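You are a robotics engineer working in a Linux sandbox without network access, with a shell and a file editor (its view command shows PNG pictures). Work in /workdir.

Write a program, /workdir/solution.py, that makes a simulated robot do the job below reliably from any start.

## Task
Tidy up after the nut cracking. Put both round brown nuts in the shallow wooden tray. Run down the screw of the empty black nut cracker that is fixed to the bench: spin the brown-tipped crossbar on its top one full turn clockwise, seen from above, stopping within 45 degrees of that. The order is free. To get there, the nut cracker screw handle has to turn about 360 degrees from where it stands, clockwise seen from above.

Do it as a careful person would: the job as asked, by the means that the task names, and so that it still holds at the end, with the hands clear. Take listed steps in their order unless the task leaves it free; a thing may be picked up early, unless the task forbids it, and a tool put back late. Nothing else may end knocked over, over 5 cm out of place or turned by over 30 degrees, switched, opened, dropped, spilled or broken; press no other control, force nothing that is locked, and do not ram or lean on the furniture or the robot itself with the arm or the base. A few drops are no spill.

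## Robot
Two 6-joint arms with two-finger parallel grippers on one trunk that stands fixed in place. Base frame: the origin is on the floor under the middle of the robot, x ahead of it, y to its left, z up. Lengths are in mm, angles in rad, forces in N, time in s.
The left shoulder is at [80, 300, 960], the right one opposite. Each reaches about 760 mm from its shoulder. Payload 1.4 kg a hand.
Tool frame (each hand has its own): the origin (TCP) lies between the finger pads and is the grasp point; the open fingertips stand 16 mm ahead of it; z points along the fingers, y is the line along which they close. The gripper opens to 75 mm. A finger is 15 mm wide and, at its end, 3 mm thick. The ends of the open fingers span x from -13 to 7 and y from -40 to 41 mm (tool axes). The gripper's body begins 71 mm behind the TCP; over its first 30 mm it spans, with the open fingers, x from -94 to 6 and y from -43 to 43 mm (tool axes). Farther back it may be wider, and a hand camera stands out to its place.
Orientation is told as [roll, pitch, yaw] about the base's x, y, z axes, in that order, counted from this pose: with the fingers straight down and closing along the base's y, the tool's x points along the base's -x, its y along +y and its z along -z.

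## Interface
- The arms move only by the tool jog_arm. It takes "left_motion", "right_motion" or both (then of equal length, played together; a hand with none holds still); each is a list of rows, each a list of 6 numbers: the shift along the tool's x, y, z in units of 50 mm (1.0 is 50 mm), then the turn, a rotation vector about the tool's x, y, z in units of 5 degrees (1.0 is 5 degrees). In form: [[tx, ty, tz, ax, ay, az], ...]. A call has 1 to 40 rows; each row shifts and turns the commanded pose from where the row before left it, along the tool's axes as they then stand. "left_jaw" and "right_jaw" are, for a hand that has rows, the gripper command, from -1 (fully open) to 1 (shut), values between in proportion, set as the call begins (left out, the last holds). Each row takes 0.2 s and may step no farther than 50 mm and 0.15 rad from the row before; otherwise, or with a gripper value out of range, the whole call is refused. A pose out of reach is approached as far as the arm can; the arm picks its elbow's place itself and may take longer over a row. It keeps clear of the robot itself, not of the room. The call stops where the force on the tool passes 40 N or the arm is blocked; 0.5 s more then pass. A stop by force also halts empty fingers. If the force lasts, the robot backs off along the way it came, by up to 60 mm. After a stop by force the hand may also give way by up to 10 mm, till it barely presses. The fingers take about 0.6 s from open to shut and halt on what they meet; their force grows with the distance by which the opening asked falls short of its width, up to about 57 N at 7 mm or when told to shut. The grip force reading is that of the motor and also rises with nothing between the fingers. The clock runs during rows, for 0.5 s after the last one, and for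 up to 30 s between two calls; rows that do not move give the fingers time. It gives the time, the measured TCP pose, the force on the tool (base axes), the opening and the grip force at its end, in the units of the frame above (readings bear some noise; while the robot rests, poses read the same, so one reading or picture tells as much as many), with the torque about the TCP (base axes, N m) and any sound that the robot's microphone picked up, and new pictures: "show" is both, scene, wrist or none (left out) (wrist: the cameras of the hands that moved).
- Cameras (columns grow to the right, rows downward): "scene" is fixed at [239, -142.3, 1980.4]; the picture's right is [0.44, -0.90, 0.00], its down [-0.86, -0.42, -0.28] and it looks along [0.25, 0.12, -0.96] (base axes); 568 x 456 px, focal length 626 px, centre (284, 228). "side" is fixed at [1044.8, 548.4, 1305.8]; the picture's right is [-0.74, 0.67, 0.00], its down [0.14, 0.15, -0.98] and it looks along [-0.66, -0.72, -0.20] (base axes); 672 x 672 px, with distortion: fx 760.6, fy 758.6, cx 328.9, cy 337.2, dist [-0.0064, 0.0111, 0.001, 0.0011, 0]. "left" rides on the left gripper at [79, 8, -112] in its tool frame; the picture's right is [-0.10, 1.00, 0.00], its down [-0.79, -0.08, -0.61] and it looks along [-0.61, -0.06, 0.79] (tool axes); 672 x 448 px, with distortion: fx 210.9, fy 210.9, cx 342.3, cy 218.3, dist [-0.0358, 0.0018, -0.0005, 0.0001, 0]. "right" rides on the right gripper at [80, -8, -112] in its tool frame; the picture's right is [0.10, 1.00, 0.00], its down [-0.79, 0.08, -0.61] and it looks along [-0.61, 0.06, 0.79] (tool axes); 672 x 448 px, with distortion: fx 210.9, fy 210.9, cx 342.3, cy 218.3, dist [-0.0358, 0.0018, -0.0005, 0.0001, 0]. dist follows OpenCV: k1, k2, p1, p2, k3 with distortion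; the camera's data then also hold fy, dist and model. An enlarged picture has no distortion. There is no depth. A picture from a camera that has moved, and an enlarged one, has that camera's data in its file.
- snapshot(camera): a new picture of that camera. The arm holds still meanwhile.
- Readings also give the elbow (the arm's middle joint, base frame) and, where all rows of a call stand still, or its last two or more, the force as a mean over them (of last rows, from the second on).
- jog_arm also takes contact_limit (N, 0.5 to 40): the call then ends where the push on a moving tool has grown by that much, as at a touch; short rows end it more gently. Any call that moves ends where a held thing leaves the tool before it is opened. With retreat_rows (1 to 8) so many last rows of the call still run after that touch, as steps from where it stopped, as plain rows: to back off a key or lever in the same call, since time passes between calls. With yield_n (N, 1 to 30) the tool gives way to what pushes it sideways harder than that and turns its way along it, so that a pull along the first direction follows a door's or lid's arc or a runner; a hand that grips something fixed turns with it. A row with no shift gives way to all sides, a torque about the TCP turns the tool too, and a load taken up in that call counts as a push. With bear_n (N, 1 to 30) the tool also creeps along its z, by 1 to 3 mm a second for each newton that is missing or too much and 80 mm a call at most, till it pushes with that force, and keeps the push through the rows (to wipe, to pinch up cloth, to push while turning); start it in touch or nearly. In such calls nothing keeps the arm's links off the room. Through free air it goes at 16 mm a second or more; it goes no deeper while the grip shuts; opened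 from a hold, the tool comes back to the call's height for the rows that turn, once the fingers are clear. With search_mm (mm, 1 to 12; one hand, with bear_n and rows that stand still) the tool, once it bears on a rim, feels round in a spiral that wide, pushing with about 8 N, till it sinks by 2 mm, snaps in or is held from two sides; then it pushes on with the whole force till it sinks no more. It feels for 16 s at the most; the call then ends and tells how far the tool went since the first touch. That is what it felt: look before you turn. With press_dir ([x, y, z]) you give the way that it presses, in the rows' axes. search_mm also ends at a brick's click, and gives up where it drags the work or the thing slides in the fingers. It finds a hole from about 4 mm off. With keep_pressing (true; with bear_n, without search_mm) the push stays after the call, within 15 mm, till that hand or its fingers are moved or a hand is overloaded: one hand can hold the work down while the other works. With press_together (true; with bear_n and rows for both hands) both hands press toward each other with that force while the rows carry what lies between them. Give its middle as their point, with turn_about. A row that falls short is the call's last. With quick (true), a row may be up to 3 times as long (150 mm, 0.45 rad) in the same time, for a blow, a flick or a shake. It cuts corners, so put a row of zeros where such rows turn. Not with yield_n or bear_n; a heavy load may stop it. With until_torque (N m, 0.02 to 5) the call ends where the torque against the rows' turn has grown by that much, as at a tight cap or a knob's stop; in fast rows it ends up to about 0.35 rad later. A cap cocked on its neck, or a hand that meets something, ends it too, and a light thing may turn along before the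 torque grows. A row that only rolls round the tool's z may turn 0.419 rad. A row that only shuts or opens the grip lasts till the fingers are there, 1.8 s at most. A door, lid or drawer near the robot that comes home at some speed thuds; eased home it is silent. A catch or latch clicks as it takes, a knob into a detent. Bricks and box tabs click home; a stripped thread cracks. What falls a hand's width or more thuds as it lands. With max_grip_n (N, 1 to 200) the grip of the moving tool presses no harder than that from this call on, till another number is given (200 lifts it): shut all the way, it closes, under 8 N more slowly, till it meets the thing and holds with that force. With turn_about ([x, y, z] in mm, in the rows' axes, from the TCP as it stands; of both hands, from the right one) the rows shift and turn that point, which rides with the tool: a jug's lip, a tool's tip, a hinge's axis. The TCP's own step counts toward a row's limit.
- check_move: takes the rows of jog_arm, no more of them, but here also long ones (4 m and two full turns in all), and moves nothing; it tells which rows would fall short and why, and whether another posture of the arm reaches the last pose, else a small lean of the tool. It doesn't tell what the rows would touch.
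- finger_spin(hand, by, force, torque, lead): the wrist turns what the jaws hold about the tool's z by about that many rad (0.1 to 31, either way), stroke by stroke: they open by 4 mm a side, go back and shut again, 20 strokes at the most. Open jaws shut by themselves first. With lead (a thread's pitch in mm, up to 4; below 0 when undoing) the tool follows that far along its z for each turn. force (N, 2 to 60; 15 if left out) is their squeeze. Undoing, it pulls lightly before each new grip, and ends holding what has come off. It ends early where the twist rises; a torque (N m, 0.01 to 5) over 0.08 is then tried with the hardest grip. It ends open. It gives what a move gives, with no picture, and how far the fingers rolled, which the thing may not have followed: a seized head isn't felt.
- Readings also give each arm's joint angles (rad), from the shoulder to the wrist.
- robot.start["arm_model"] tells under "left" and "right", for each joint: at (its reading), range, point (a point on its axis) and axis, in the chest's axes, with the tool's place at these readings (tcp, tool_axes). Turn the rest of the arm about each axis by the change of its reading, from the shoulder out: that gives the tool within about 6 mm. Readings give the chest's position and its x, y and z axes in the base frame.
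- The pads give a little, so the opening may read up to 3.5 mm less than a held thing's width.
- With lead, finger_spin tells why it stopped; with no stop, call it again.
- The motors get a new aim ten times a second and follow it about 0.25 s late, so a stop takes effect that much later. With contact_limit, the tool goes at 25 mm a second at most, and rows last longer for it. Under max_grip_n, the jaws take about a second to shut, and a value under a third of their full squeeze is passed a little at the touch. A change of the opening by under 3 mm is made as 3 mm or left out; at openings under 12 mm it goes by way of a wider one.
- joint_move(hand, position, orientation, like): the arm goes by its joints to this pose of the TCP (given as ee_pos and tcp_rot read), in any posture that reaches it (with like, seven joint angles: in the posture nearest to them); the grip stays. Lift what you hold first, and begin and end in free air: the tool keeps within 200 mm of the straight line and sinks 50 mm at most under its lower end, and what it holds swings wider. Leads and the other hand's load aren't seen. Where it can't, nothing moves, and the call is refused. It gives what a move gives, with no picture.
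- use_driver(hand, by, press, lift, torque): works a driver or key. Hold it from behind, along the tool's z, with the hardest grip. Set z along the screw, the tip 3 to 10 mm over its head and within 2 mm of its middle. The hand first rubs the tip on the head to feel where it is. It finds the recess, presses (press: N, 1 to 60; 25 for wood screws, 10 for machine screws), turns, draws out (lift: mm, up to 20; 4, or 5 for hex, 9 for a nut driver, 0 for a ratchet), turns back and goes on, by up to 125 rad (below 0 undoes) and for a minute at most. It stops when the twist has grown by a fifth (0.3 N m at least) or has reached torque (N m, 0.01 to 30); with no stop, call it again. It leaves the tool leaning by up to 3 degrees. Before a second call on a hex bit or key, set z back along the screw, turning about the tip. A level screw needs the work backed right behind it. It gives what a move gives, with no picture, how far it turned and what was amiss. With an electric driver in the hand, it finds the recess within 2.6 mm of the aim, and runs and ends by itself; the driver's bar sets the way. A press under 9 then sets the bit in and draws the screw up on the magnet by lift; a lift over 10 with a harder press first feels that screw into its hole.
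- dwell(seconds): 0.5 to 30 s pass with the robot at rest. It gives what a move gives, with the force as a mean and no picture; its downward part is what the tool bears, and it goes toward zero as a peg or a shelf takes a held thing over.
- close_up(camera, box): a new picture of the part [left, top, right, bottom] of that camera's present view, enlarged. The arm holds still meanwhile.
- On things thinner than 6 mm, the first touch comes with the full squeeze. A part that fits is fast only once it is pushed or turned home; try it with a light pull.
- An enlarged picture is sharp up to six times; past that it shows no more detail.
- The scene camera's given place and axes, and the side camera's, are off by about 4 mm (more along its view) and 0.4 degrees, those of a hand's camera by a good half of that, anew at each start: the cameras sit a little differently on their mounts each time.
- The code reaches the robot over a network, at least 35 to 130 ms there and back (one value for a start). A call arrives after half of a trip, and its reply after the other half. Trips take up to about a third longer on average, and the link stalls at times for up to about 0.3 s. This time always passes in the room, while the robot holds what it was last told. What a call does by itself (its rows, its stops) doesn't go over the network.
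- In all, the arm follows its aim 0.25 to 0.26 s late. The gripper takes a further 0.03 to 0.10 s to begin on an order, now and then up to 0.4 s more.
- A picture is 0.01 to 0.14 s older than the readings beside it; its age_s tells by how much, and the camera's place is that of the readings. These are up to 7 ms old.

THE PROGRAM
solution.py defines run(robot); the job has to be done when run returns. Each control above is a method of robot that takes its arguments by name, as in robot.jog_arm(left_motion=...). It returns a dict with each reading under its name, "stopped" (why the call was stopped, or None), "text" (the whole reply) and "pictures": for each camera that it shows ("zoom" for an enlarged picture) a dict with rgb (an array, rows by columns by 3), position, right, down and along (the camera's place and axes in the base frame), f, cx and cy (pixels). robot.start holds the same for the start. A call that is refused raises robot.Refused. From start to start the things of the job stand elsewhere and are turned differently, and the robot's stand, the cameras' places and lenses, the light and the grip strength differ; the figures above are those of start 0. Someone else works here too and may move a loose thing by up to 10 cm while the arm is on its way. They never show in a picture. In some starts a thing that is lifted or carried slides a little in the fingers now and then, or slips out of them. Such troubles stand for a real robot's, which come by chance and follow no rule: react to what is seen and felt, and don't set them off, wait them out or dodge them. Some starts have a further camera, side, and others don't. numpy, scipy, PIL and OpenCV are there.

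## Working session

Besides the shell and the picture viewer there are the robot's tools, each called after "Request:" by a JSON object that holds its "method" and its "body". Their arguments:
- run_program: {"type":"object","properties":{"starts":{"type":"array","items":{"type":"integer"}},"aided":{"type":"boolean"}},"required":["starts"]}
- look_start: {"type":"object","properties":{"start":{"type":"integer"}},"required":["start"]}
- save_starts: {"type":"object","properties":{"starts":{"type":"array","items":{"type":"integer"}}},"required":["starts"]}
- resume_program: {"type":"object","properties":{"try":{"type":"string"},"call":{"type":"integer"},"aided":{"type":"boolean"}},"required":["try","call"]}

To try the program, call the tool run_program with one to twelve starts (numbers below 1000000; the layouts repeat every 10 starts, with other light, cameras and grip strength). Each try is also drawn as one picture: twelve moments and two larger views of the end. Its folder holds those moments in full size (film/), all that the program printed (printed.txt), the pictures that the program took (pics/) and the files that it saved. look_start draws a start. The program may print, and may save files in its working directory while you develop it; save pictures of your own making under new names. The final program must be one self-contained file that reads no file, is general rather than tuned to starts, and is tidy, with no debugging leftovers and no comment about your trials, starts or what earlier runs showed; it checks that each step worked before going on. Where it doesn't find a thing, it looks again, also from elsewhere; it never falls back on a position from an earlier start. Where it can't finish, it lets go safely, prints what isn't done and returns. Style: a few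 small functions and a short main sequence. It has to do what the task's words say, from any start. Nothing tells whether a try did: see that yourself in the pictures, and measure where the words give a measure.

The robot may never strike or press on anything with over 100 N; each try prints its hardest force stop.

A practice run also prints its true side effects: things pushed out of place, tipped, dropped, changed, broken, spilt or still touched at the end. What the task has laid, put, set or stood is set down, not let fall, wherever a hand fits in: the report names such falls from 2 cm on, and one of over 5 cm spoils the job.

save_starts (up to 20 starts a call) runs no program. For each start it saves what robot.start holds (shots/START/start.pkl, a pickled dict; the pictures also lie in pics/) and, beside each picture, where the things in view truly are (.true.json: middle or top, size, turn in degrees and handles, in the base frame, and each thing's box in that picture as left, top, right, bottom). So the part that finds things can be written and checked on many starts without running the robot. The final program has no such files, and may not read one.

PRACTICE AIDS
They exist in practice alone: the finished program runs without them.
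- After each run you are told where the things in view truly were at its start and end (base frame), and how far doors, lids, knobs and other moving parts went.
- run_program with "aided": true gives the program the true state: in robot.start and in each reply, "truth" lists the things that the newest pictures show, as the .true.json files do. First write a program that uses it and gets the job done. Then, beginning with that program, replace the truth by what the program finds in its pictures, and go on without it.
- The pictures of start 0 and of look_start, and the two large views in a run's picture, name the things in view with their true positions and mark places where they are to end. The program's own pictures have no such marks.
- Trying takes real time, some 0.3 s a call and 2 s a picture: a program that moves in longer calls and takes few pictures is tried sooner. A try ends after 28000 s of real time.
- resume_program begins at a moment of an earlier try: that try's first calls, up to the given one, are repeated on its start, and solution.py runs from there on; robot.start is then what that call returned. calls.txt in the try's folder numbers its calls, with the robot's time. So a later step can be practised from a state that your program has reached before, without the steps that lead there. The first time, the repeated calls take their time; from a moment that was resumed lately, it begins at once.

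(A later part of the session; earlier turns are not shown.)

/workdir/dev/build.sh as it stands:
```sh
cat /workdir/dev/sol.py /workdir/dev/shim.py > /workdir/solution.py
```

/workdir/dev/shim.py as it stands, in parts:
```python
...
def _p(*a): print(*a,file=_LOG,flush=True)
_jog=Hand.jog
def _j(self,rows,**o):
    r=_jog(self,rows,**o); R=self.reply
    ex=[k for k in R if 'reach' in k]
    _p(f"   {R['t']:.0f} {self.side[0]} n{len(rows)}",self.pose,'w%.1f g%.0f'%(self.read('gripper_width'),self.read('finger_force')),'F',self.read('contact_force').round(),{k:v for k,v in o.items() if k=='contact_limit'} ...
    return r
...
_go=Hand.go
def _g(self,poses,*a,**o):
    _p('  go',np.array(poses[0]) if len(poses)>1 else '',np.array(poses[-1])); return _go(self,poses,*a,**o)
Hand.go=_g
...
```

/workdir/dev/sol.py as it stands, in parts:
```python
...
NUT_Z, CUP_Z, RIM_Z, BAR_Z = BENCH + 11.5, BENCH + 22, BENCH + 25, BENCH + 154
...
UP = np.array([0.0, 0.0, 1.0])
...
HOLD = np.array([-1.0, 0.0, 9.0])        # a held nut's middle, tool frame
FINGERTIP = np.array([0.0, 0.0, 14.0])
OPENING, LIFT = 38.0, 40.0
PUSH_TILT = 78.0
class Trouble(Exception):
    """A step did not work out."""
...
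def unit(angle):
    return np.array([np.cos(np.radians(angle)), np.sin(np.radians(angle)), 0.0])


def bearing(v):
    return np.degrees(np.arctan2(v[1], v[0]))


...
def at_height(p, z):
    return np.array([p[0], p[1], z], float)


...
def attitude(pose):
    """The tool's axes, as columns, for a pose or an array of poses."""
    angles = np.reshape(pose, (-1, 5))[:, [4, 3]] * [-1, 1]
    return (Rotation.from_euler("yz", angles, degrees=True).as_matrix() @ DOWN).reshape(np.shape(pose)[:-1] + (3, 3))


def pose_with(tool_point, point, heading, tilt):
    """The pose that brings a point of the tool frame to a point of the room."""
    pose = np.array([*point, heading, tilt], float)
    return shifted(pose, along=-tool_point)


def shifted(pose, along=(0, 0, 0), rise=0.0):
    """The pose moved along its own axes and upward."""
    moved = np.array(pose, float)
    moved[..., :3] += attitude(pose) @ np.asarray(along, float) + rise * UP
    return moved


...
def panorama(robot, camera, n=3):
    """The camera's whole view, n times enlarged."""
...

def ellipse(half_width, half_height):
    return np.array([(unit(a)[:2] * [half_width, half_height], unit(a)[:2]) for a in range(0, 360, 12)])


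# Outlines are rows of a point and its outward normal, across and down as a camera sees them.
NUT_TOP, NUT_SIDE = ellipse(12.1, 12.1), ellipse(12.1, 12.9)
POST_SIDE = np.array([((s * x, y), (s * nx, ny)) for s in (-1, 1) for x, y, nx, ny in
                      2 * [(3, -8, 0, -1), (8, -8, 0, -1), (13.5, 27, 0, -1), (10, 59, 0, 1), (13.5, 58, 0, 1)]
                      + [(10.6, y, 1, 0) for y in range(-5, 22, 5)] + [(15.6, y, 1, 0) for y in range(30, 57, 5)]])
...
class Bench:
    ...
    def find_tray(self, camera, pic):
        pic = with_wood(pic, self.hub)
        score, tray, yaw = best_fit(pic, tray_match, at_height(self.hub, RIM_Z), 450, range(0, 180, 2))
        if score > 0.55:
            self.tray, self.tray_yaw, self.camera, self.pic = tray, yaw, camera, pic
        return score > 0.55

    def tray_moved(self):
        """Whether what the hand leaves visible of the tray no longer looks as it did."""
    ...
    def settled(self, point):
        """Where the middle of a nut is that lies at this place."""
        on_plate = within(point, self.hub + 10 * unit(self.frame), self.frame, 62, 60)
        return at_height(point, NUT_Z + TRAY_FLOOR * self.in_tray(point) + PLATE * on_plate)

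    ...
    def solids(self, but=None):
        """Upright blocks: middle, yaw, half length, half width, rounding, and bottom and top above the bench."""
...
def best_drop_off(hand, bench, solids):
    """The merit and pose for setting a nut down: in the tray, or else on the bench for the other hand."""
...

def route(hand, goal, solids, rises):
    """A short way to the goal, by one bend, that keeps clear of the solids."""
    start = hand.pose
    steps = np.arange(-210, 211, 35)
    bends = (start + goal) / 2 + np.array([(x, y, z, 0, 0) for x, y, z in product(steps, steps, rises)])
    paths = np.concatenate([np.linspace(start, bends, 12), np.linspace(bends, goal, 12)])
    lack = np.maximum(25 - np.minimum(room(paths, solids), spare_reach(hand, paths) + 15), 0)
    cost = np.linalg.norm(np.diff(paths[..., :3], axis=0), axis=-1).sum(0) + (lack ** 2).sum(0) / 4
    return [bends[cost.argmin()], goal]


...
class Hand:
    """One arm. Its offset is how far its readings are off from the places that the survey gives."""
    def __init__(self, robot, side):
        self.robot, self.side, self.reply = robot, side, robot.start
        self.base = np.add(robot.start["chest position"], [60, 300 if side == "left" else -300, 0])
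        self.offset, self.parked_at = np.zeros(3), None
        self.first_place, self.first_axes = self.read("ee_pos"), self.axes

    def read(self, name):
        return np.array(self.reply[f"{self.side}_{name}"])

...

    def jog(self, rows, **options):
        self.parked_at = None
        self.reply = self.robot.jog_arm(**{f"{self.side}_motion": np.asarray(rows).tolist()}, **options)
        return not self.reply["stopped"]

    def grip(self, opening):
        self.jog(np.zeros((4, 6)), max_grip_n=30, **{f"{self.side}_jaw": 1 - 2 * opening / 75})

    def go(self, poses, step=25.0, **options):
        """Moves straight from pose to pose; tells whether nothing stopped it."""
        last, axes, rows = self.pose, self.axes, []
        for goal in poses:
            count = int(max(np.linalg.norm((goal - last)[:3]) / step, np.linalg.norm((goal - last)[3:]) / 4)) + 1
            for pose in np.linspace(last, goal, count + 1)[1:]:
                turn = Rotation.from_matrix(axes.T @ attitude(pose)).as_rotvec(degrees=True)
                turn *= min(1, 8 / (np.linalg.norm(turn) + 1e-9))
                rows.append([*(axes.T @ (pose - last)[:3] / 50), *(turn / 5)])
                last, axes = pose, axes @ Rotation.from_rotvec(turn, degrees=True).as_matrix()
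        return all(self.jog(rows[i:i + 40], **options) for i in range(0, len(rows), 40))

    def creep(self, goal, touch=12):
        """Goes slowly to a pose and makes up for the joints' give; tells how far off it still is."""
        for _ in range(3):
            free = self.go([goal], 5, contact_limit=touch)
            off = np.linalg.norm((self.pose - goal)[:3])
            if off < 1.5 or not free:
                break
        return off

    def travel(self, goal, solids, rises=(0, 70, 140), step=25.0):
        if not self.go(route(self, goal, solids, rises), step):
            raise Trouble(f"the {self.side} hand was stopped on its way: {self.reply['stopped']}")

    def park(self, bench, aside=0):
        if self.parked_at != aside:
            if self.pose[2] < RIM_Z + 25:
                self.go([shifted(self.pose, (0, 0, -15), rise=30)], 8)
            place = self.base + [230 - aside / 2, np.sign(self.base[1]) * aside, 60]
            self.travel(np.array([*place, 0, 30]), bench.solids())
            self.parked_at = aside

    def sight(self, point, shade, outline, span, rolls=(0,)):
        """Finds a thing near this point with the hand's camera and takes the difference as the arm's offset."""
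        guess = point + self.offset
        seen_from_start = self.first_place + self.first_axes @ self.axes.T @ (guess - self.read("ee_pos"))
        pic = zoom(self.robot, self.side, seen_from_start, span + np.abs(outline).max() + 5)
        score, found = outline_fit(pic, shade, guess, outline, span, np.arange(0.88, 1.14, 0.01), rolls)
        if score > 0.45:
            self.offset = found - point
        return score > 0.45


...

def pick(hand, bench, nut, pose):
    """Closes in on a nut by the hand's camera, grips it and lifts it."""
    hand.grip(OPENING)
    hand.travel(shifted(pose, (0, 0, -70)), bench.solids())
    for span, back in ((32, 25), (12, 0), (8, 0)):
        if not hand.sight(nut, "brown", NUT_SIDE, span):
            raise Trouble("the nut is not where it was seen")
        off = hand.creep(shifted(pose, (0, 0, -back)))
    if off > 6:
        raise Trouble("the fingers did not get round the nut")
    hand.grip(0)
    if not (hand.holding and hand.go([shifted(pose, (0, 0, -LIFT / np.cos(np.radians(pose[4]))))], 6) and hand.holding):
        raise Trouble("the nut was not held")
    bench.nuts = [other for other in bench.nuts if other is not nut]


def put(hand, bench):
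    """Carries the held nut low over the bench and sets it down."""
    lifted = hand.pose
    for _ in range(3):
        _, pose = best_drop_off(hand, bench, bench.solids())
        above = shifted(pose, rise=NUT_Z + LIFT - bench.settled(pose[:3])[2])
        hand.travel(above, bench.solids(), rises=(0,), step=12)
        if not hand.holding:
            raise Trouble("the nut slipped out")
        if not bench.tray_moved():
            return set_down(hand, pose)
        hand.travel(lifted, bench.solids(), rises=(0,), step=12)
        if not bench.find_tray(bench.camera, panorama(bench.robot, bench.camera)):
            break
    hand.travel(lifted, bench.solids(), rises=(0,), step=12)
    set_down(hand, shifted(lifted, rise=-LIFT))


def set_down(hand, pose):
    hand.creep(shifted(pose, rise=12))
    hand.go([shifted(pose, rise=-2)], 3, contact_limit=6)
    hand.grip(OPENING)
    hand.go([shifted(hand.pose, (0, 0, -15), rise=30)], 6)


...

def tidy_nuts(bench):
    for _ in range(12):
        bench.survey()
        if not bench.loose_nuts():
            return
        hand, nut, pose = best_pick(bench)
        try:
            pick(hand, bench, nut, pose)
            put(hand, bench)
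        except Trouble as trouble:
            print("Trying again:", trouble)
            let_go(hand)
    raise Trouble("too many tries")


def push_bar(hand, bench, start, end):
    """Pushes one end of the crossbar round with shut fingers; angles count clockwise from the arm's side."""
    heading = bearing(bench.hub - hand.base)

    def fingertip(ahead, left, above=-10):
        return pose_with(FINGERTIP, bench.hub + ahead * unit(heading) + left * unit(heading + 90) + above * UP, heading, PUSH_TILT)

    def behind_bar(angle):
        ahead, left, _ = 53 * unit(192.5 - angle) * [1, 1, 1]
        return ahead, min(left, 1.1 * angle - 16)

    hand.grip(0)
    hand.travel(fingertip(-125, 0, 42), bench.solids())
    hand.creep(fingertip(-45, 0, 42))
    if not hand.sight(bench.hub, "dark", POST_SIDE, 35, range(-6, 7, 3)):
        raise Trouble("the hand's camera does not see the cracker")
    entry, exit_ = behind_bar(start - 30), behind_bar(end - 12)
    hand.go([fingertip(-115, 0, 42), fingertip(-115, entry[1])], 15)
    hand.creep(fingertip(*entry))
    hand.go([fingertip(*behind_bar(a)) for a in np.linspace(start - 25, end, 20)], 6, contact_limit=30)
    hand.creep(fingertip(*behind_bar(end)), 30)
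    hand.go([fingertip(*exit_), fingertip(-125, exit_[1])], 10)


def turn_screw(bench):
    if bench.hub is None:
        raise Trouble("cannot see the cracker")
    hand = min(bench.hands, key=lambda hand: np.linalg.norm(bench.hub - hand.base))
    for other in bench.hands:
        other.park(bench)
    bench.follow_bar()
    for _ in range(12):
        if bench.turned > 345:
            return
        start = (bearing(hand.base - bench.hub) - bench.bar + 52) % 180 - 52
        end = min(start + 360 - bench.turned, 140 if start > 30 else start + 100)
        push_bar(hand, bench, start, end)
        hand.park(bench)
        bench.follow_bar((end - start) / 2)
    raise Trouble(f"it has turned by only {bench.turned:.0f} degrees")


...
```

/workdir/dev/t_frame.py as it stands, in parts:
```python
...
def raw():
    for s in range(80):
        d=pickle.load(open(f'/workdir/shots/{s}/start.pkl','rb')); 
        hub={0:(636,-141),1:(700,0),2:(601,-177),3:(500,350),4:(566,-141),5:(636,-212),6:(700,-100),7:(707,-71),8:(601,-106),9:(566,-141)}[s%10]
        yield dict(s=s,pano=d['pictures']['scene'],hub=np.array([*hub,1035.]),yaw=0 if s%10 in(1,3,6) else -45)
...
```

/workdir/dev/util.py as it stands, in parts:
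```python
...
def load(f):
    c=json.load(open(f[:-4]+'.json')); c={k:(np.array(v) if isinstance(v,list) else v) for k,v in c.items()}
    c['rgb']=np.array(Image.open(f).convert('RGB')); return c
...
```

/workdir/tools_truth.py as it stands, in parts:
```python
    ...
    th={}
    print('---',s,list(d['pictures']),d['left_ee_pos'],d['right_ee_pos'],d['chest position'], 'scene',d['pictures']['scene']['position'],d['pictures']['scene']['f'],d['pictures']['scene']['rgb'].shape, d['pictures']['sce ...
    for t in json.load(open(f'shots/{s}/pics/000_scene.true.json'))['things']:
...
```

View /tmp/m.png

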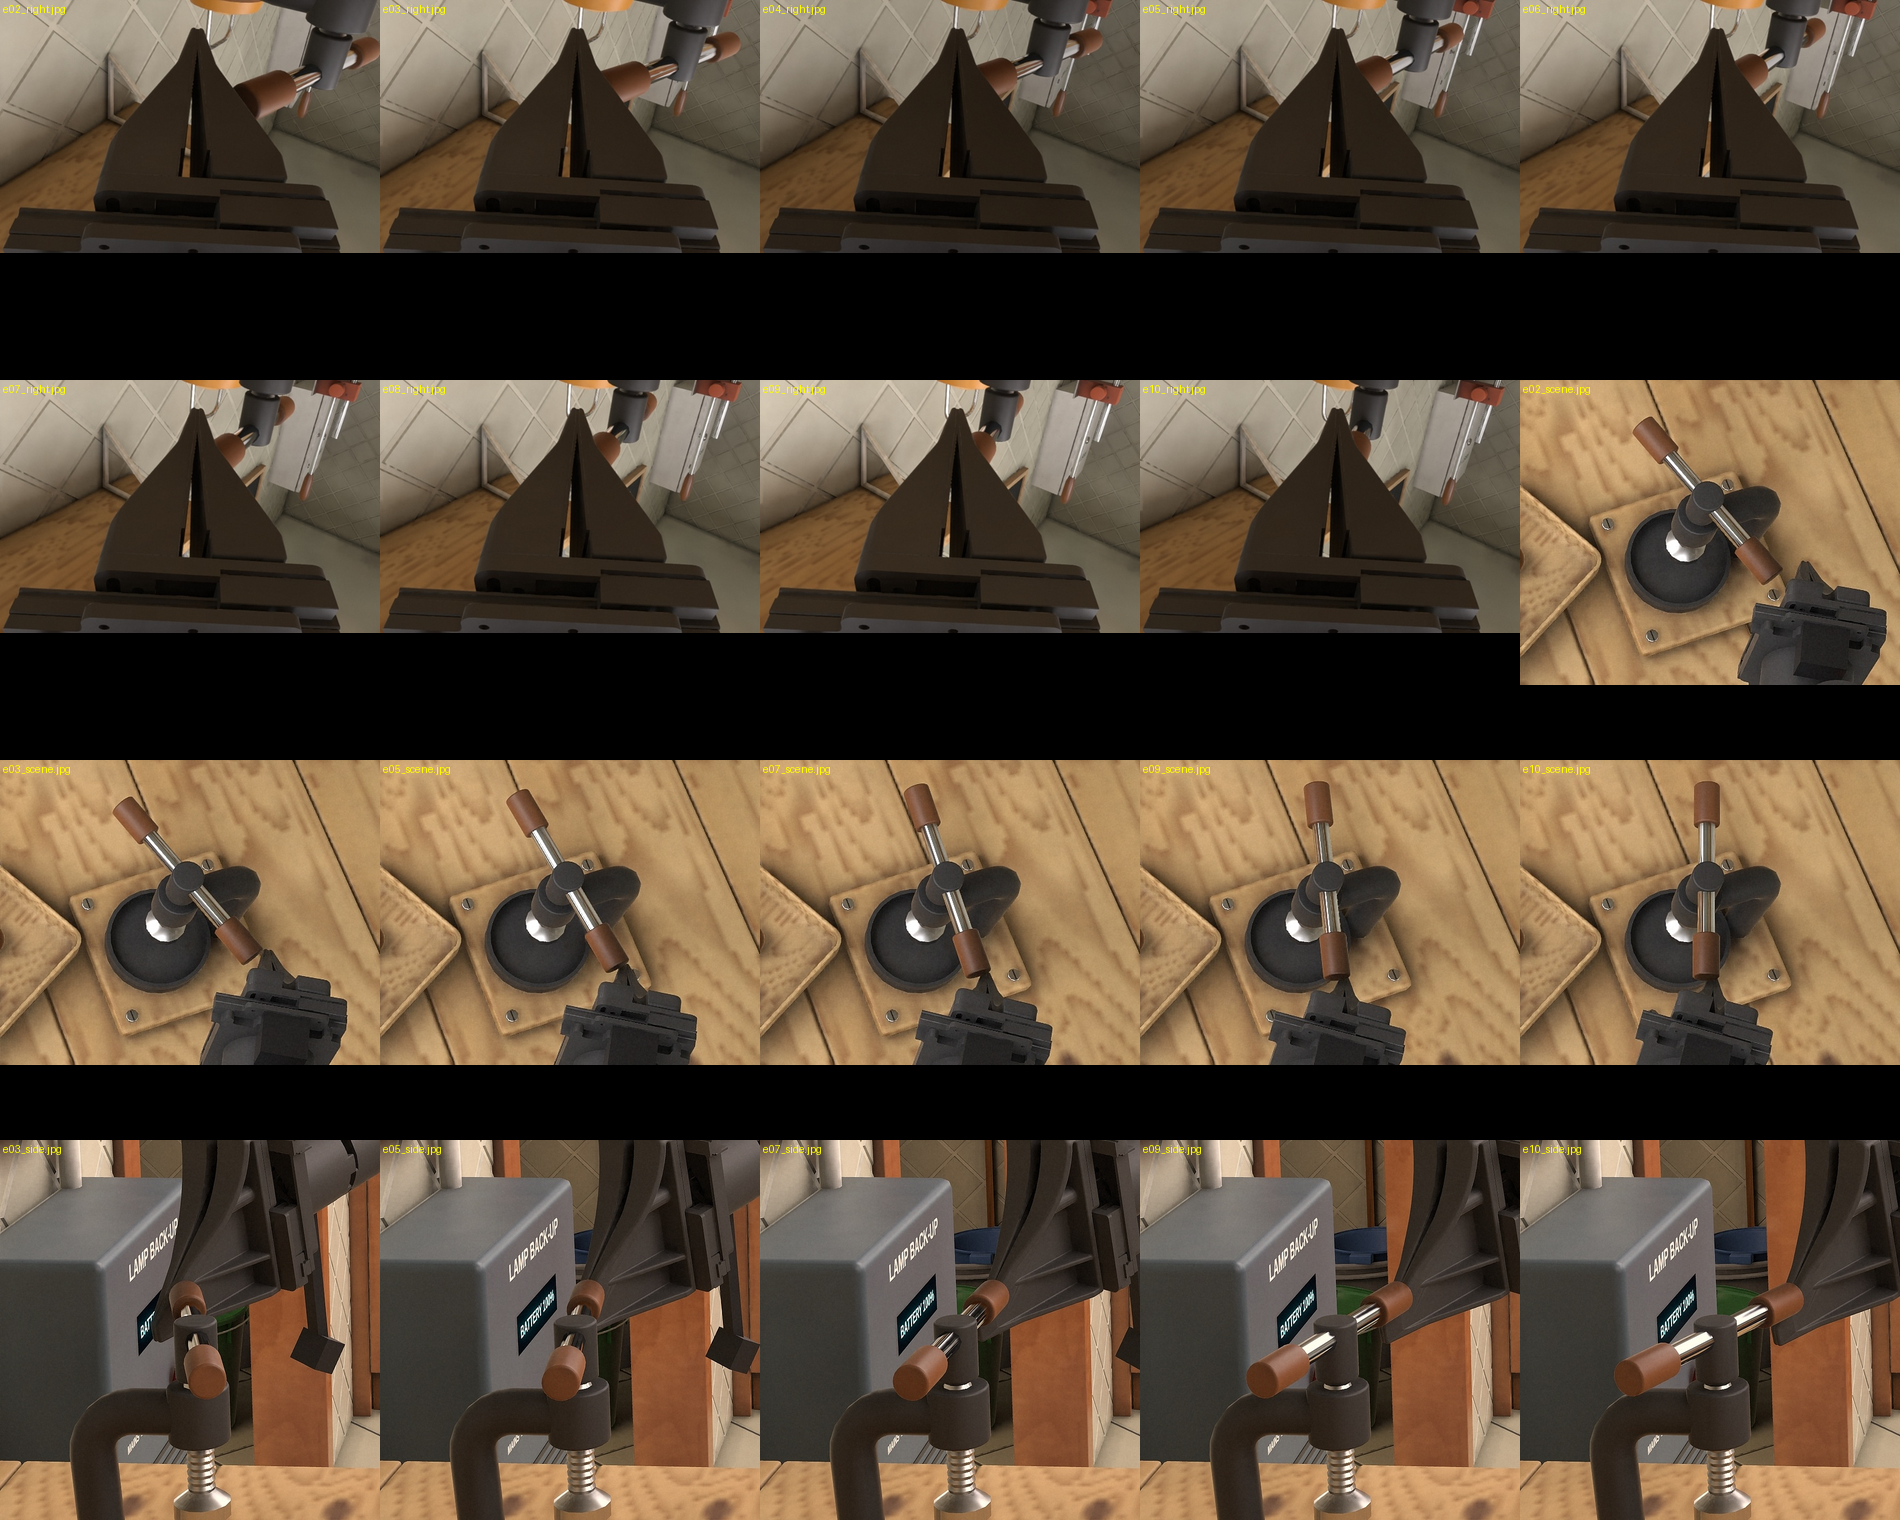

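```bash
cd /workdir/dev; python3 - <<'E'
import pickle,numpy as np
for s in range(10):
    d=pickle.load(open(f'/workdir/shots/{s}/start.pkl','rb')); print(s,d['left_ee_pos'],d['left_tcp_rot'],d['right_ee_pos'],d['right_tcp_rot'],d['chest position'])
s=open('sol.py').read()
a=s.index('    def jog('); b=s.index('    def sight(')
s=s[:a]+'''    def jog(self, rows, **options):
        self.parked_at = None
        self.reply = self.robot.jog_arm(**{f"{self.side}_motion": np.asarray(rows).tolist()}, **options)

    def grip(self, opening):
        self.jog(np.zeros((4, 6)), max_grip_n=30, **{f"{self.side}_jaw": 1 - 2 * opening / 75})

    def follow(self, path):
        """One call through these poses, counted from where the hand reads to be; tells how far off it ends."""
        last, axes, rows = self.pose, self.axes, []
        for pose in path:
            turn = Rotation.from_matrix(axes.T @ attitude(pose)).as_rotvec(degrees=True)
            turn *= min(1, 8 / (np.linalg.norm(turn) + 1e-9))
            rows.append([*(axes.T @ (pose - last)[:3] / 50), *(turn / 5)])
            last, axes = pose, axes @ Rotation.from_rotvec(turn, degrees=True).as_matrix()
        self.jog(rows)
        off = np.linalg.norm((self.pose - last)[:3])
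        if self.reply["stopped"] or off > 30:
            raise Trouble(f"the {self.side} hand was held up ({self.reply['stopped'] or f'{off:.0f} mm short'})")
        return off

    def go(self, goals, step, tolerance=np.inf):
        """Moves from goal to goal in short stretches, each of which makes up for the give of the joints."""
        path = [self.pose]
        for goal in goals:
            count = int(max(np.linalg.norm((goal - path[-1])[:3]) / step, np.linalg.norm((goal - path[-1])[3:]) / 4)) + 1
            path += list(np.linspace(path[-1], goal, count + 1)[1:])
        for rows in np.array_split(np.arange(1, len(path)), 1 + (len(path) - 2) // 8):
            lag = self.pose - path[rows[0] - 1]
            off = self.follow([path[i] + lag * (rows[-1] - i) / len(rows) for i in rows])
        for _ in range(3):
            if off > tolerance:
                self.follow([path[-1] + 0.25 * (self.pose - path[-1])] * 2)
                off = np.linalg.norm((self.pose - path[-1])[:3])
        return off

    def park(self, bench, aside=0):
        if self.parked_at != aside:
            if self.pose[2] < RIM_Z + 25:
                self.go([shifted(self.pose, (0, 0, -15), rise=30 if bench.solids() else 90)], 10)
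            place = self.base + [230 - aside / 2, np.sign(self.base[1]) * aside, 60]
            self.go(route(self, np.array([*place, 0, 30]), bench.solids()), 20)
            self.parked_at = aside

'''+s[b:]
s=s.replace("def route(hand, goal, solids, rises):","def route(hand, goal, solids, rises=(0, 70, 140)):")
a=s.index('def pick('); b=s.index('def tidy_nuts')
s=s[:a]+'''def pick(hand, bench, nut, pose):
    """Closes in on a nut by the hand's camera, grips it and lifts it."""
    hand.grip(OPENING)
    hand.go(route(hand, shifted(pose, (0, 0, -70)), bench.solids()), 20, 6)
    for span, back, tolerance in ((32, 25, 3), (12, 0, 2.5), (8, 0, 2.5)):
        if not hand.sight(nut, "brown", NUT_SIDE, span):
            raise Trouble("the nut is not where it was seen")
        goal = shifted(pose, (0, 0, -back))
        if np.linalg.norm((hand.pose - goal)[:3]) > tolerance and hand.go([goal], 5, tolerance) > 8:
            raise Trouble("the fingers do not get round the nut")
    hand.grip(0)
    if hand.holding:
        hand.go([shifted(pose, (0, 0, -LIFT / np.cos(np.radians(pose[4]))))], 6, 5)
    if not hand.holding:
        raise Trouble("the nut was not held")
    bench.nuts = [other for other in bench.nuts if other is not nut]


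def carry(hand, bench, goal):
    hand.go(route(hand, goal, bench.solids(), rises=(0,)), 7, 5)
    if not hand.holding:
        raise Trouble("the nut slipped out")


def put(hand, bench):
    """Carries the held nut low over the bench and sets it down; where the tray has gone, it looks for it again."""
    lifted = hand.pose
    for _ in range(3):
        _, pose = best_drop_off(hand, bench, bench.solids())
        carry(hand, bench, shifted(pose, rise=NUT_Z + LIFT - bench.settled(pose[:3])[2]))
        if not bench.tray_moved():
            return set_down(hand, pose)
        carry(hand, bench, lifted)
        if not bench.find_tray(bench.camera, panorama(bench.robot, bench.camera)):
            break
    raise Trouble("the tray is not where it was seen")


def set_down(hand, pose):
    hand.go([shifted(pose, rise=-2)], 4, 4)
    hand.grip(OPENING)


def let_go(hand):
    """Sets down whatever the hand still holds, right where it is."""
    if hand.holding:
        set_down(hand, pose_with(HOLD, at_height(hand.pose[:3] + hand.axes @ HOLD, NUT_Z), *hand.pose[3:]))
    elif hand.read("gripper_width") < 10:
        hand.grip(OPENING)


'''+s[b:]
a=s.index('def push_bar('); b=s.index('def turn_screw')
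s=s[:a]+'''def push_bar(hand, bench, start, end):
    """Pushes one end of the crossbar round with shut fingers; its angle counts clockwise from the arm's side."""
    heading = bearing(bench.hub - hand.base)

    def pushing(angle, gap=0.0, back=0.0):
        # Right of the screw the fingers turn with the bar, as its end would else wedge against their taper.
        turned = heading + np.clip(10 - 0.6 * angle, 0, 35)
        bar = heading + 180 - angle
        tip = bench.hub + 53 * unit(bar) + (9 + 0.2 * max(0, -angle) + gap) * unit(bar + 90) - back * unit(turned)
        return pose_with(FINGERTIP, tip - 6 * UP, turned, PUSH_TILT)

    over = pose_with(FINGERTIP, bench.hub - 45 * unit(heading) + 42 * UP, heading, PUSH_TILT)
    hand.grip(0)
    hand.go([*route(hand, shifted(over, (0, 0, -70)), bench.solids()), over], 20, 5)
    if not hand.sight(bench.hub, "dark", POST_SIDE, 35, range(-6, 7, 3)):
        raise Trouble("the hand's camera does not see the cracker")
    outside = pushing(start, 26, 90)
    hand.go([shifted(outside, rise=48), outside], 15, 4)
    hand.go([pushing(start, 26)], 8, 3)
    try:
        hand.go([pushing(angle) for angle in np.linspace(start, end, 2 + int((end - start) / 8))], 5, 4)
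    except Trouble as trouble:
        print("Pushing again:", trouble)
    hand.go([shifted(hand.pose, along=hand.axes.T @ unit(heading + 270 - end) * 14)], 7)
    hand.go([shifted(hand.pose, (0, 0, -100))], 12)


'''+s[b:]
s=s.replace('''def ellipse(half_width, half_height):
    return np.array([(unit(a)[:2] * [half_width, half_height], unit(a)[:2]) for a in range(0, 360, 12)])''','''def ellipse(half_width, half_height, angles):
    return np.array([(unit(a)[:2] * [half_width, half_height], unit(a)[:2]) for a in angles])''')
s=s.replace("NUT_TOP, NUT_SIDE = ellipse(12.1, 12.1), ellipse(12.1, 12.9)","NUT_TOP = ellipse(12.1, 12.1, range(0, 360, 12))\nNUT_SIDE = ellipse(12.1, 12.5, [a + side for side in (0, 180) for a in (-60, -24, -16, -8, 0, 0, 8, 16, 24, 60, 80, 100)])")
open('sol.py','w').write(s)
t=open('shim.py').read()
t=t.replace("r=_jog(self,rows,**o); R","r=_jog(self,rows,**o); R").replace("def _g(self,poses,*a,**o):\n    _p('  go',np.array(poses[0]) if len(poses)>1 else '',np.array(poses[-1])); return _go(self,poses,*a,**o)","def _g(self,poses,*a,**o):\n    _p('  go',np.array(poses[0]) if len(poses)>1 else '',np.array(poses[-1]),a); return _go(self,poses,*a,**o)")
t+='''
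_fo=Hand.follow
def _f(self,path):
    self._goal=path[-1]
    try: return _fo(self,path)
    finally: self._goal=None
Hand.follow=_f
'''
t=t.replace("self.pose,'w%.1f","self.pose,self.pose-self._goal if getattr(self,'_goal',None) is not None else '','w%.1f")
open('shim.py','w').write(t)
E
sh build.sh
```

```text
0 [396.7, 300.5, 885.2] [0.012, 0.0, -0.01] [396.6, -300.4, 884.2] [0.007, 0.002, 0.002] [-0.1, 0.0, 959.8]
1 [397.9, 300.8, 885.1] [0.007, -0.004, -0.007] [397.4, -302.9, 884.3] [-0.005, -0.002, -0.002] [-0.3, -0.1, 960.0]
2 [392.9, 297.6, 891.0] [-0.005, 0.017, -0.01] [305.0, -300.1, 884.0] [0.009, 0.002, 0.002] [-0.1, -0.0, 959.9]
3 [237.1, 462.3, 1034.6] [0.009, 0.002, 0.004] [397.3, -299.2, 883.0] [0.005, -0.002, 0.007] [0.1, -0.2, 960.1]
4 [397.6, 300.1, 885.7] [0.007, -0.006, -0.009] [306.6, -300.1, 884.4] [0.009, -0.004, 0.0] [-0.1, -0.1, 960.0]
5 [398.8, 299.3, 886.2] [0.007, -0.009, -0.01] [307.1, -299.1, 884.7] [0.009, -0.007, 0.004] [0.2, 0.0, 960.1]
6 [396.9, 300.5, 884.7] [-0.007, -0.002, 0.0] [397.0, -300.5, 884.2] [0.007, 0.0, 0.0] [-0.0, -0.0, 960.1]
7 [398.1, 302.4, 885.4] [0.005, -0.007, 0.0] [397.7, -300.4, 883.9] [0.007, -0.002, 0.0] [-0.1, -0.0, 960.0]
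8 [398.0, 303.0, 885.9] [0.007, -0.007, 0.0] [398.1, -297.3, 884.4] [0.007, -0.003, 0.009] [0.1, 0.1, 960.0]
9 [397.2, 301.8, 885.3] [0.005, -0.002, -0.004] [306.3, -298.3, 884.4] [0.005, -0.002, 0.007] [-0.0, 0.1, 959.8]
```

Request:
{"method": "run_program", "body": {"starts": [0,7,3], "aided": true}}

```text
start 0: the program ran to its end; ended at 304 s after 204 calls; force stops 0; side effects: none; picture: runs/010_start0/film.png
truly, at the start (base frame, mm): macadamia nut middle [518.0, -223.0, 891.0], turned -173.0 degrees; nut tray middle [558.0, -19.0, 892.0], turned 164.0 degrees; macadamia nut middle [478.0, -125.0, 891.0], turned -121.0 degrees; nut cracker screw handle middle [636.0, -141.0, 1035.0], turned to 45.0 degrees (shut 0.0, open 900.0); nut cracker screw foot middle [636.0, -141.0, 947.0], slid to 1.0 (shut -1.0, open 21.0); meter clear key middle [432.0, -695.0, 1071.0], slid to -0.0 (shut 0.0, open 3.0); rechargeable battery middle [777.0, 70.0, 887.0], turned -140.0 degrees
truly, at the end (base frame, mm): macadamia nut middle [543.0, -13.0, 895.0], turned 178.0 degrees; nut tray middle [558.0, -19.0, 892.0], turned 164.0 degrees; macadamia nut middle [588.0, -28.0, 895.0], turned -108.0 degrees; nut cracker screw handle middle [636.0, -141.0, 1035.0], turned to 403.8 degrees (shut 0.0, open 900.0); nut cracker screw foot middle [636.0, -141.0, 939.0], slid to 9.0 (shut -1.0, open 21.0); meter clear key middle [432.0, -695.0, 1071.0], slid to -0.0 (shut 0.0, open 3.0); meter seven key middle [432.0, -695.0, 1104.0], slid to -0.0 (shut 0.0, open 3.0); meter four key middle [432.0, -695.0, 1137.0], slid to -0.0 (shut 0.0, open 3.0); meter zero key middle [407.0, -719.0, 1071.0], slid to -0.0 (shut 0.0, open 3.0); meter eight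 key middle [407.0, -719.0, 1104.0], slid to -0.0 (shut 0.0, open 3.0); meter one key middle [432.0, -695.0, 1170.0], slid to -0.0 (shut 0.0, open 3.0)
truly, parts that move: nut cracker screw handle turns from 0 (shut) to 900 (open) degrees: 45 at the start, 45 to 403.8 on the way, 403.8 at the end; nut cracker screw foot slides from -1 (shut) to 21 (open) mm: 1 at the start, 1 to 9 on the way, 9 at the end; meter clear key slides from 0 (shut) to 3 (open) mm: -0 at the start, -0 to -0 on the way, -0 at the end; meter seven key slides from 0 (shut) to 3 (open) mm: -0 at the start, -0 to -0 on the way, -0 at the end; meter zero key slides from 0 (shut) to 3 (open) mm: -0 at the start, -0 to -0 on the way, -0 at the end; meter four key slides from 0 (shut) to 3 (open) mm: -0 at the start, -0 to -0 on the way, -0 at the end; meter eight key slides from 0 (shut) to 3 (open) mm: -0 at the start, -0 to -0 on the way, -0 at the end; meter one key slides from 0 (shut) to 3 (open) mm: -0 at the start, -0 to -0 on the way, -0 at the end

start 7: the program ran to its end; ended at 370 s after 253 calls; force stops 0; side effects: none; picture: runs/010_start7/film.png
truly, at the start (base frame, mm): macadamia nut middle [624.0, -13.0, 891.0], turned 138.0 degrees; nut tray middle [683.0, 129.0, 892.0], turned -108.0 degrees; macadamia nut middle [650.0, -117.0, 891.0], turned -137.0 degrees; nut cracker screw handle middle [707.0, -71.0, 1035.0], turned to 45.0 degrees (shut 0.0, open 900.0); inverter power switch middle [399.0, -625.0, 784.0], turned to 24.0 degrees (shut 0.0, open 24.0); inverter mute button middle [362.0, -666.0, 785.0], slid to -0.0 (shut 0.0, open 3.0); meter clear key middle [502.0, -624.0, 1071.0], slid to -0.0 (shut 0.0, open 3.0); nut cracker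 screw foot middle [707.0, -71.0, 947.0], slid to 1.0 (shut -1.0, open 21.0); meter zero key middle [478.0, -648.0, 1071.0], slid to -0.0 (shut 0.0, open 3.0); meter seven key middle [502.0, -624.0, 1104.0], slid to -0.0 (shut 0.0, open 3.0); meter eight key middle [478.0, -648.0, 1104.0], slid to -0.0 (shut 0.0, open 3.0); meter enter key middle [454.0, -672.0, 1071.0], slid to -0.0 (shut 0.0, open 3.0); meter four key middle [502.0, -624.0, 1137.0], slid to -0.0 (shut 0.0, open 3.0); meter nine key middle [454.0, -672.0, 1104.0], slid to -0.0 (shut 0.0, open 3.0); meter five key middle [478.0, -648.0, 1137.0], slid to -0.0 (shut 0.0, open 3.0); meter one key middle [502.0, -624.0, 1170.0], slid to -0.0 (shut 0.0, open 3.0)
truly, at the end (base frame, mm): macadamia nut middle [687.0, 133.0, 895.0], turned 153.0 degrees; nut tray middle [683.0, 129.0, 892.0], turned -108.0 degrees; macadamia nut middle [648.0, 102.0, 895.0], turned -156.0 degrees; nut cracker screw handle middle [707.0, -71.0, 1035.0], turned to 403.5 degrees (shut 0.0, open 900.0); meter clear key middle [502.0, -624.0, 1071.0], slid to -0.0 (shut 0.0, open 3.0); meter seven key middle [502.0, -624.0, 1104.0], slid to -0.0 (shut 0.0, open 3.0); meter zero key middle [478.0, -648.0, 1071.0], slid to -0.0 (shut 0.0, open 3.0); meter eight key middle [478.0, -648.0, 1104.0], slid to -0.0 (shut 0.0, open 3.0); meter four key middle [502.0, -624.0, 1137.0], slid to -0.0 (shut 0.0, open 3.0); meter enter key middle [454.0, -672.0, 1071.0], slid to -0.0 (shut 0.0, open 3.0); meter five key middle [478.0, -648.0, 1137.0], slid to -0.0 (shut 0.0, open 3.0); meter nine key middle [454.0, -672.0, 1104.0], slid to -0.0 (shut 0.0, open 3.0); meter one key middle [502.0, -624.0, 1170.0], slid to -0.0 (shut 0.0, open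 3.0); meter six key middle [454.0, -672.0, 1137.0], slid to -0.0 (shut 0.0, open 3.0); inverter power switch middle [399.0, -625.0, 784.0], turned to 24.0 degrees (shut 0.0, open 24.0); meter two key middle [478.0, -648.0, 1170.0], slid to -0.0 (shut 0.0, open 3.0)
truly, parts that move: nut cracker screw handle turns from 0 (shut) to 900 (open) degrees: 45 at the start, 45 to 403.5 on the way, 403.5 at the end; inverter power switch turns from 0 (shut) to 24 (open) degrees: 24 at the start, 24 to 24 on the way, 24 at the end; inverter mute button slides from 0 (shut) to 3 (open) mm: -0 at the start, -0 to -0 on the way, -0 at the end; meter clear key slides from 0 (shut) to 3 (open) mm: -0 at the start, -0 to -0 on the way, -0 at the end; nut cracker screw foot slides from -1 (shut) to 21 (open) mm: 1 at the start, 1 to 9 on the way, 9 at the end; meter zero key slides from 0 (shut) to 3 (open) mm: -0 at the start, -0 to -0 on the way, -0 at the end; meter seven key slides from 0 (shut) to 3 (open) mm: -0 at the start, -0 to -0 on the way, -0 at the end; meter eight key slides from 0 (shut) to 3 (open) mm: -0 at the start, -0 to -0 on the way, -0 at the end

start 3: the program ran to its end; ended at 220 s after 149 calls; force stops 0; side effects: none; picture: runs/010_start3/film.png
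truly, at the start (base frame, mm): macadamia nut middle [369.0, 291.0, 891.0], turned 141.0 degrees; nut tray middle [475.0, 503.0, 892.0], turned -66.0 degrees; macadamia nut middle [437.0, 255.0, 891.0], turned -136.0 degrees; nut cracker screw handle middle [500.0, 350.0, 1035.0], turned to 45.0 degrees (shut 0.0, open 900.0); inverter mute button middle [676.0, -315.0, 785.0], slid to -0.0 (shut 0.0, open 3.0); inverter power switch middle [675.0, -260.0, 784.0], turned to 24.0 degrees (shut 0.0, open 24.0); nut cracker screw foot middle [500.0, 350.0, 947.0], slid to 1.0 (shut -1.0, open 21.0); rechargeable battery middle [450.0, 671.0, 887.0], turned -95.0 degrees; rechargeable battery middle [450.0, 711.0, 887.0], turned -82.0 degrees; wind-up lantern switch middle [594.0, 550.0, 920.0], slid to -0.0 (shut 0.0, open 3.0); rechargeable battery middle [450.0, 751.0, 887.0], turned -96.0 degrees; meter enter key middle [746.0, -254.0, 1071.0], slid to -0.0 (shut 0.0, open 3.0); meter zero key middle [746.0, -220.0, 1071.0], slid to -0.0 (shut 0.0, open 3.0); meter clear key middle [746.0, -186.0, 1071.0], slid to -0.0 (shut 0.0, open 3.0); meter nine key middle [746.0, -254.0, 1104.0], slid to -0.0 (shut 0.0, open 3.0); wind-up lantern crank middle [650.0, 464.0, 990.0], turned to -0.0 degrees (shut 0.0, open 360.0)
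truly, at the end (base frame, mm): macadamia nut middle [480.0, 483.0, 895.0], turned 163.0 degrees; nut tray middle [474.0, 502.0, 892.0], turned -67.0 degrees; macadamia nut middle [437.0, 255.0, 891.0], turned -136.0 degrees; nut cracker screw handle middle [500.0, 350.0, 1035.0], turned to 402.1 degrees (shut 0.0, open 900.0); nut cracker screw foot middle [500.0, 350.0, 939.0], slid to 8.9 (shut -1.0, open 21.0); wind-up lantern crank middle [650.0, 464.0, 990.0], turned to -0.0 degrees (shut 0.0, open 360.0); wind-up lantern switch middle [594.0, 550.0, 920.0], slid to -0.0 (shut 0.0, open 3.0); rechargeable battery middle [450.0, 671.0, 887.0], turned -95.0 degrees; wind-up lantern middle [650.0, 550.0, 1002.0], turned -90.0 degrees
truly, parts that move: nut cracker screw handle turns from 0 (shut) to 900 (open) degrees: 45 at the start, 45 to 402.1 on the way, 402.1 at the end; inverter mute button slides from 0 (shut) to 3 (open) mm: -0 at the start, -0 to -0 on the way, -0 at the end; inverter power switch turns from 0 (shut) to 24 (open) degrees: 24 at the start, 24 to 24 on the way, 24 at the end; nut cracker screw foot slides from -1 (shut) to 21 (open) mm: 1 at the start, 1 to 8.9 on the way, 8.9 at the end; wind-up lantern switch slides from 0 (shut) to 3 (open) mm: -0 at the start, -0 to -0 on the way, -0 at the end; meter enter key slides from 0 (shut) to 3 (open) mm: -0 at the start, -0 to -0 on the way, -0 at the end; meter zero key slides from 0 (shut) to 3 (open) mm: -0 at the start, -0 to -0 on the way, -0 at the end; meter clear key slides from 0 (shut) to 3 (open) mm: -0 at the start, -0 to -0 on the way, -0 at the end
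Not done: the nuts are not both in the tray (the left hand was held up (31 mm short)).
```

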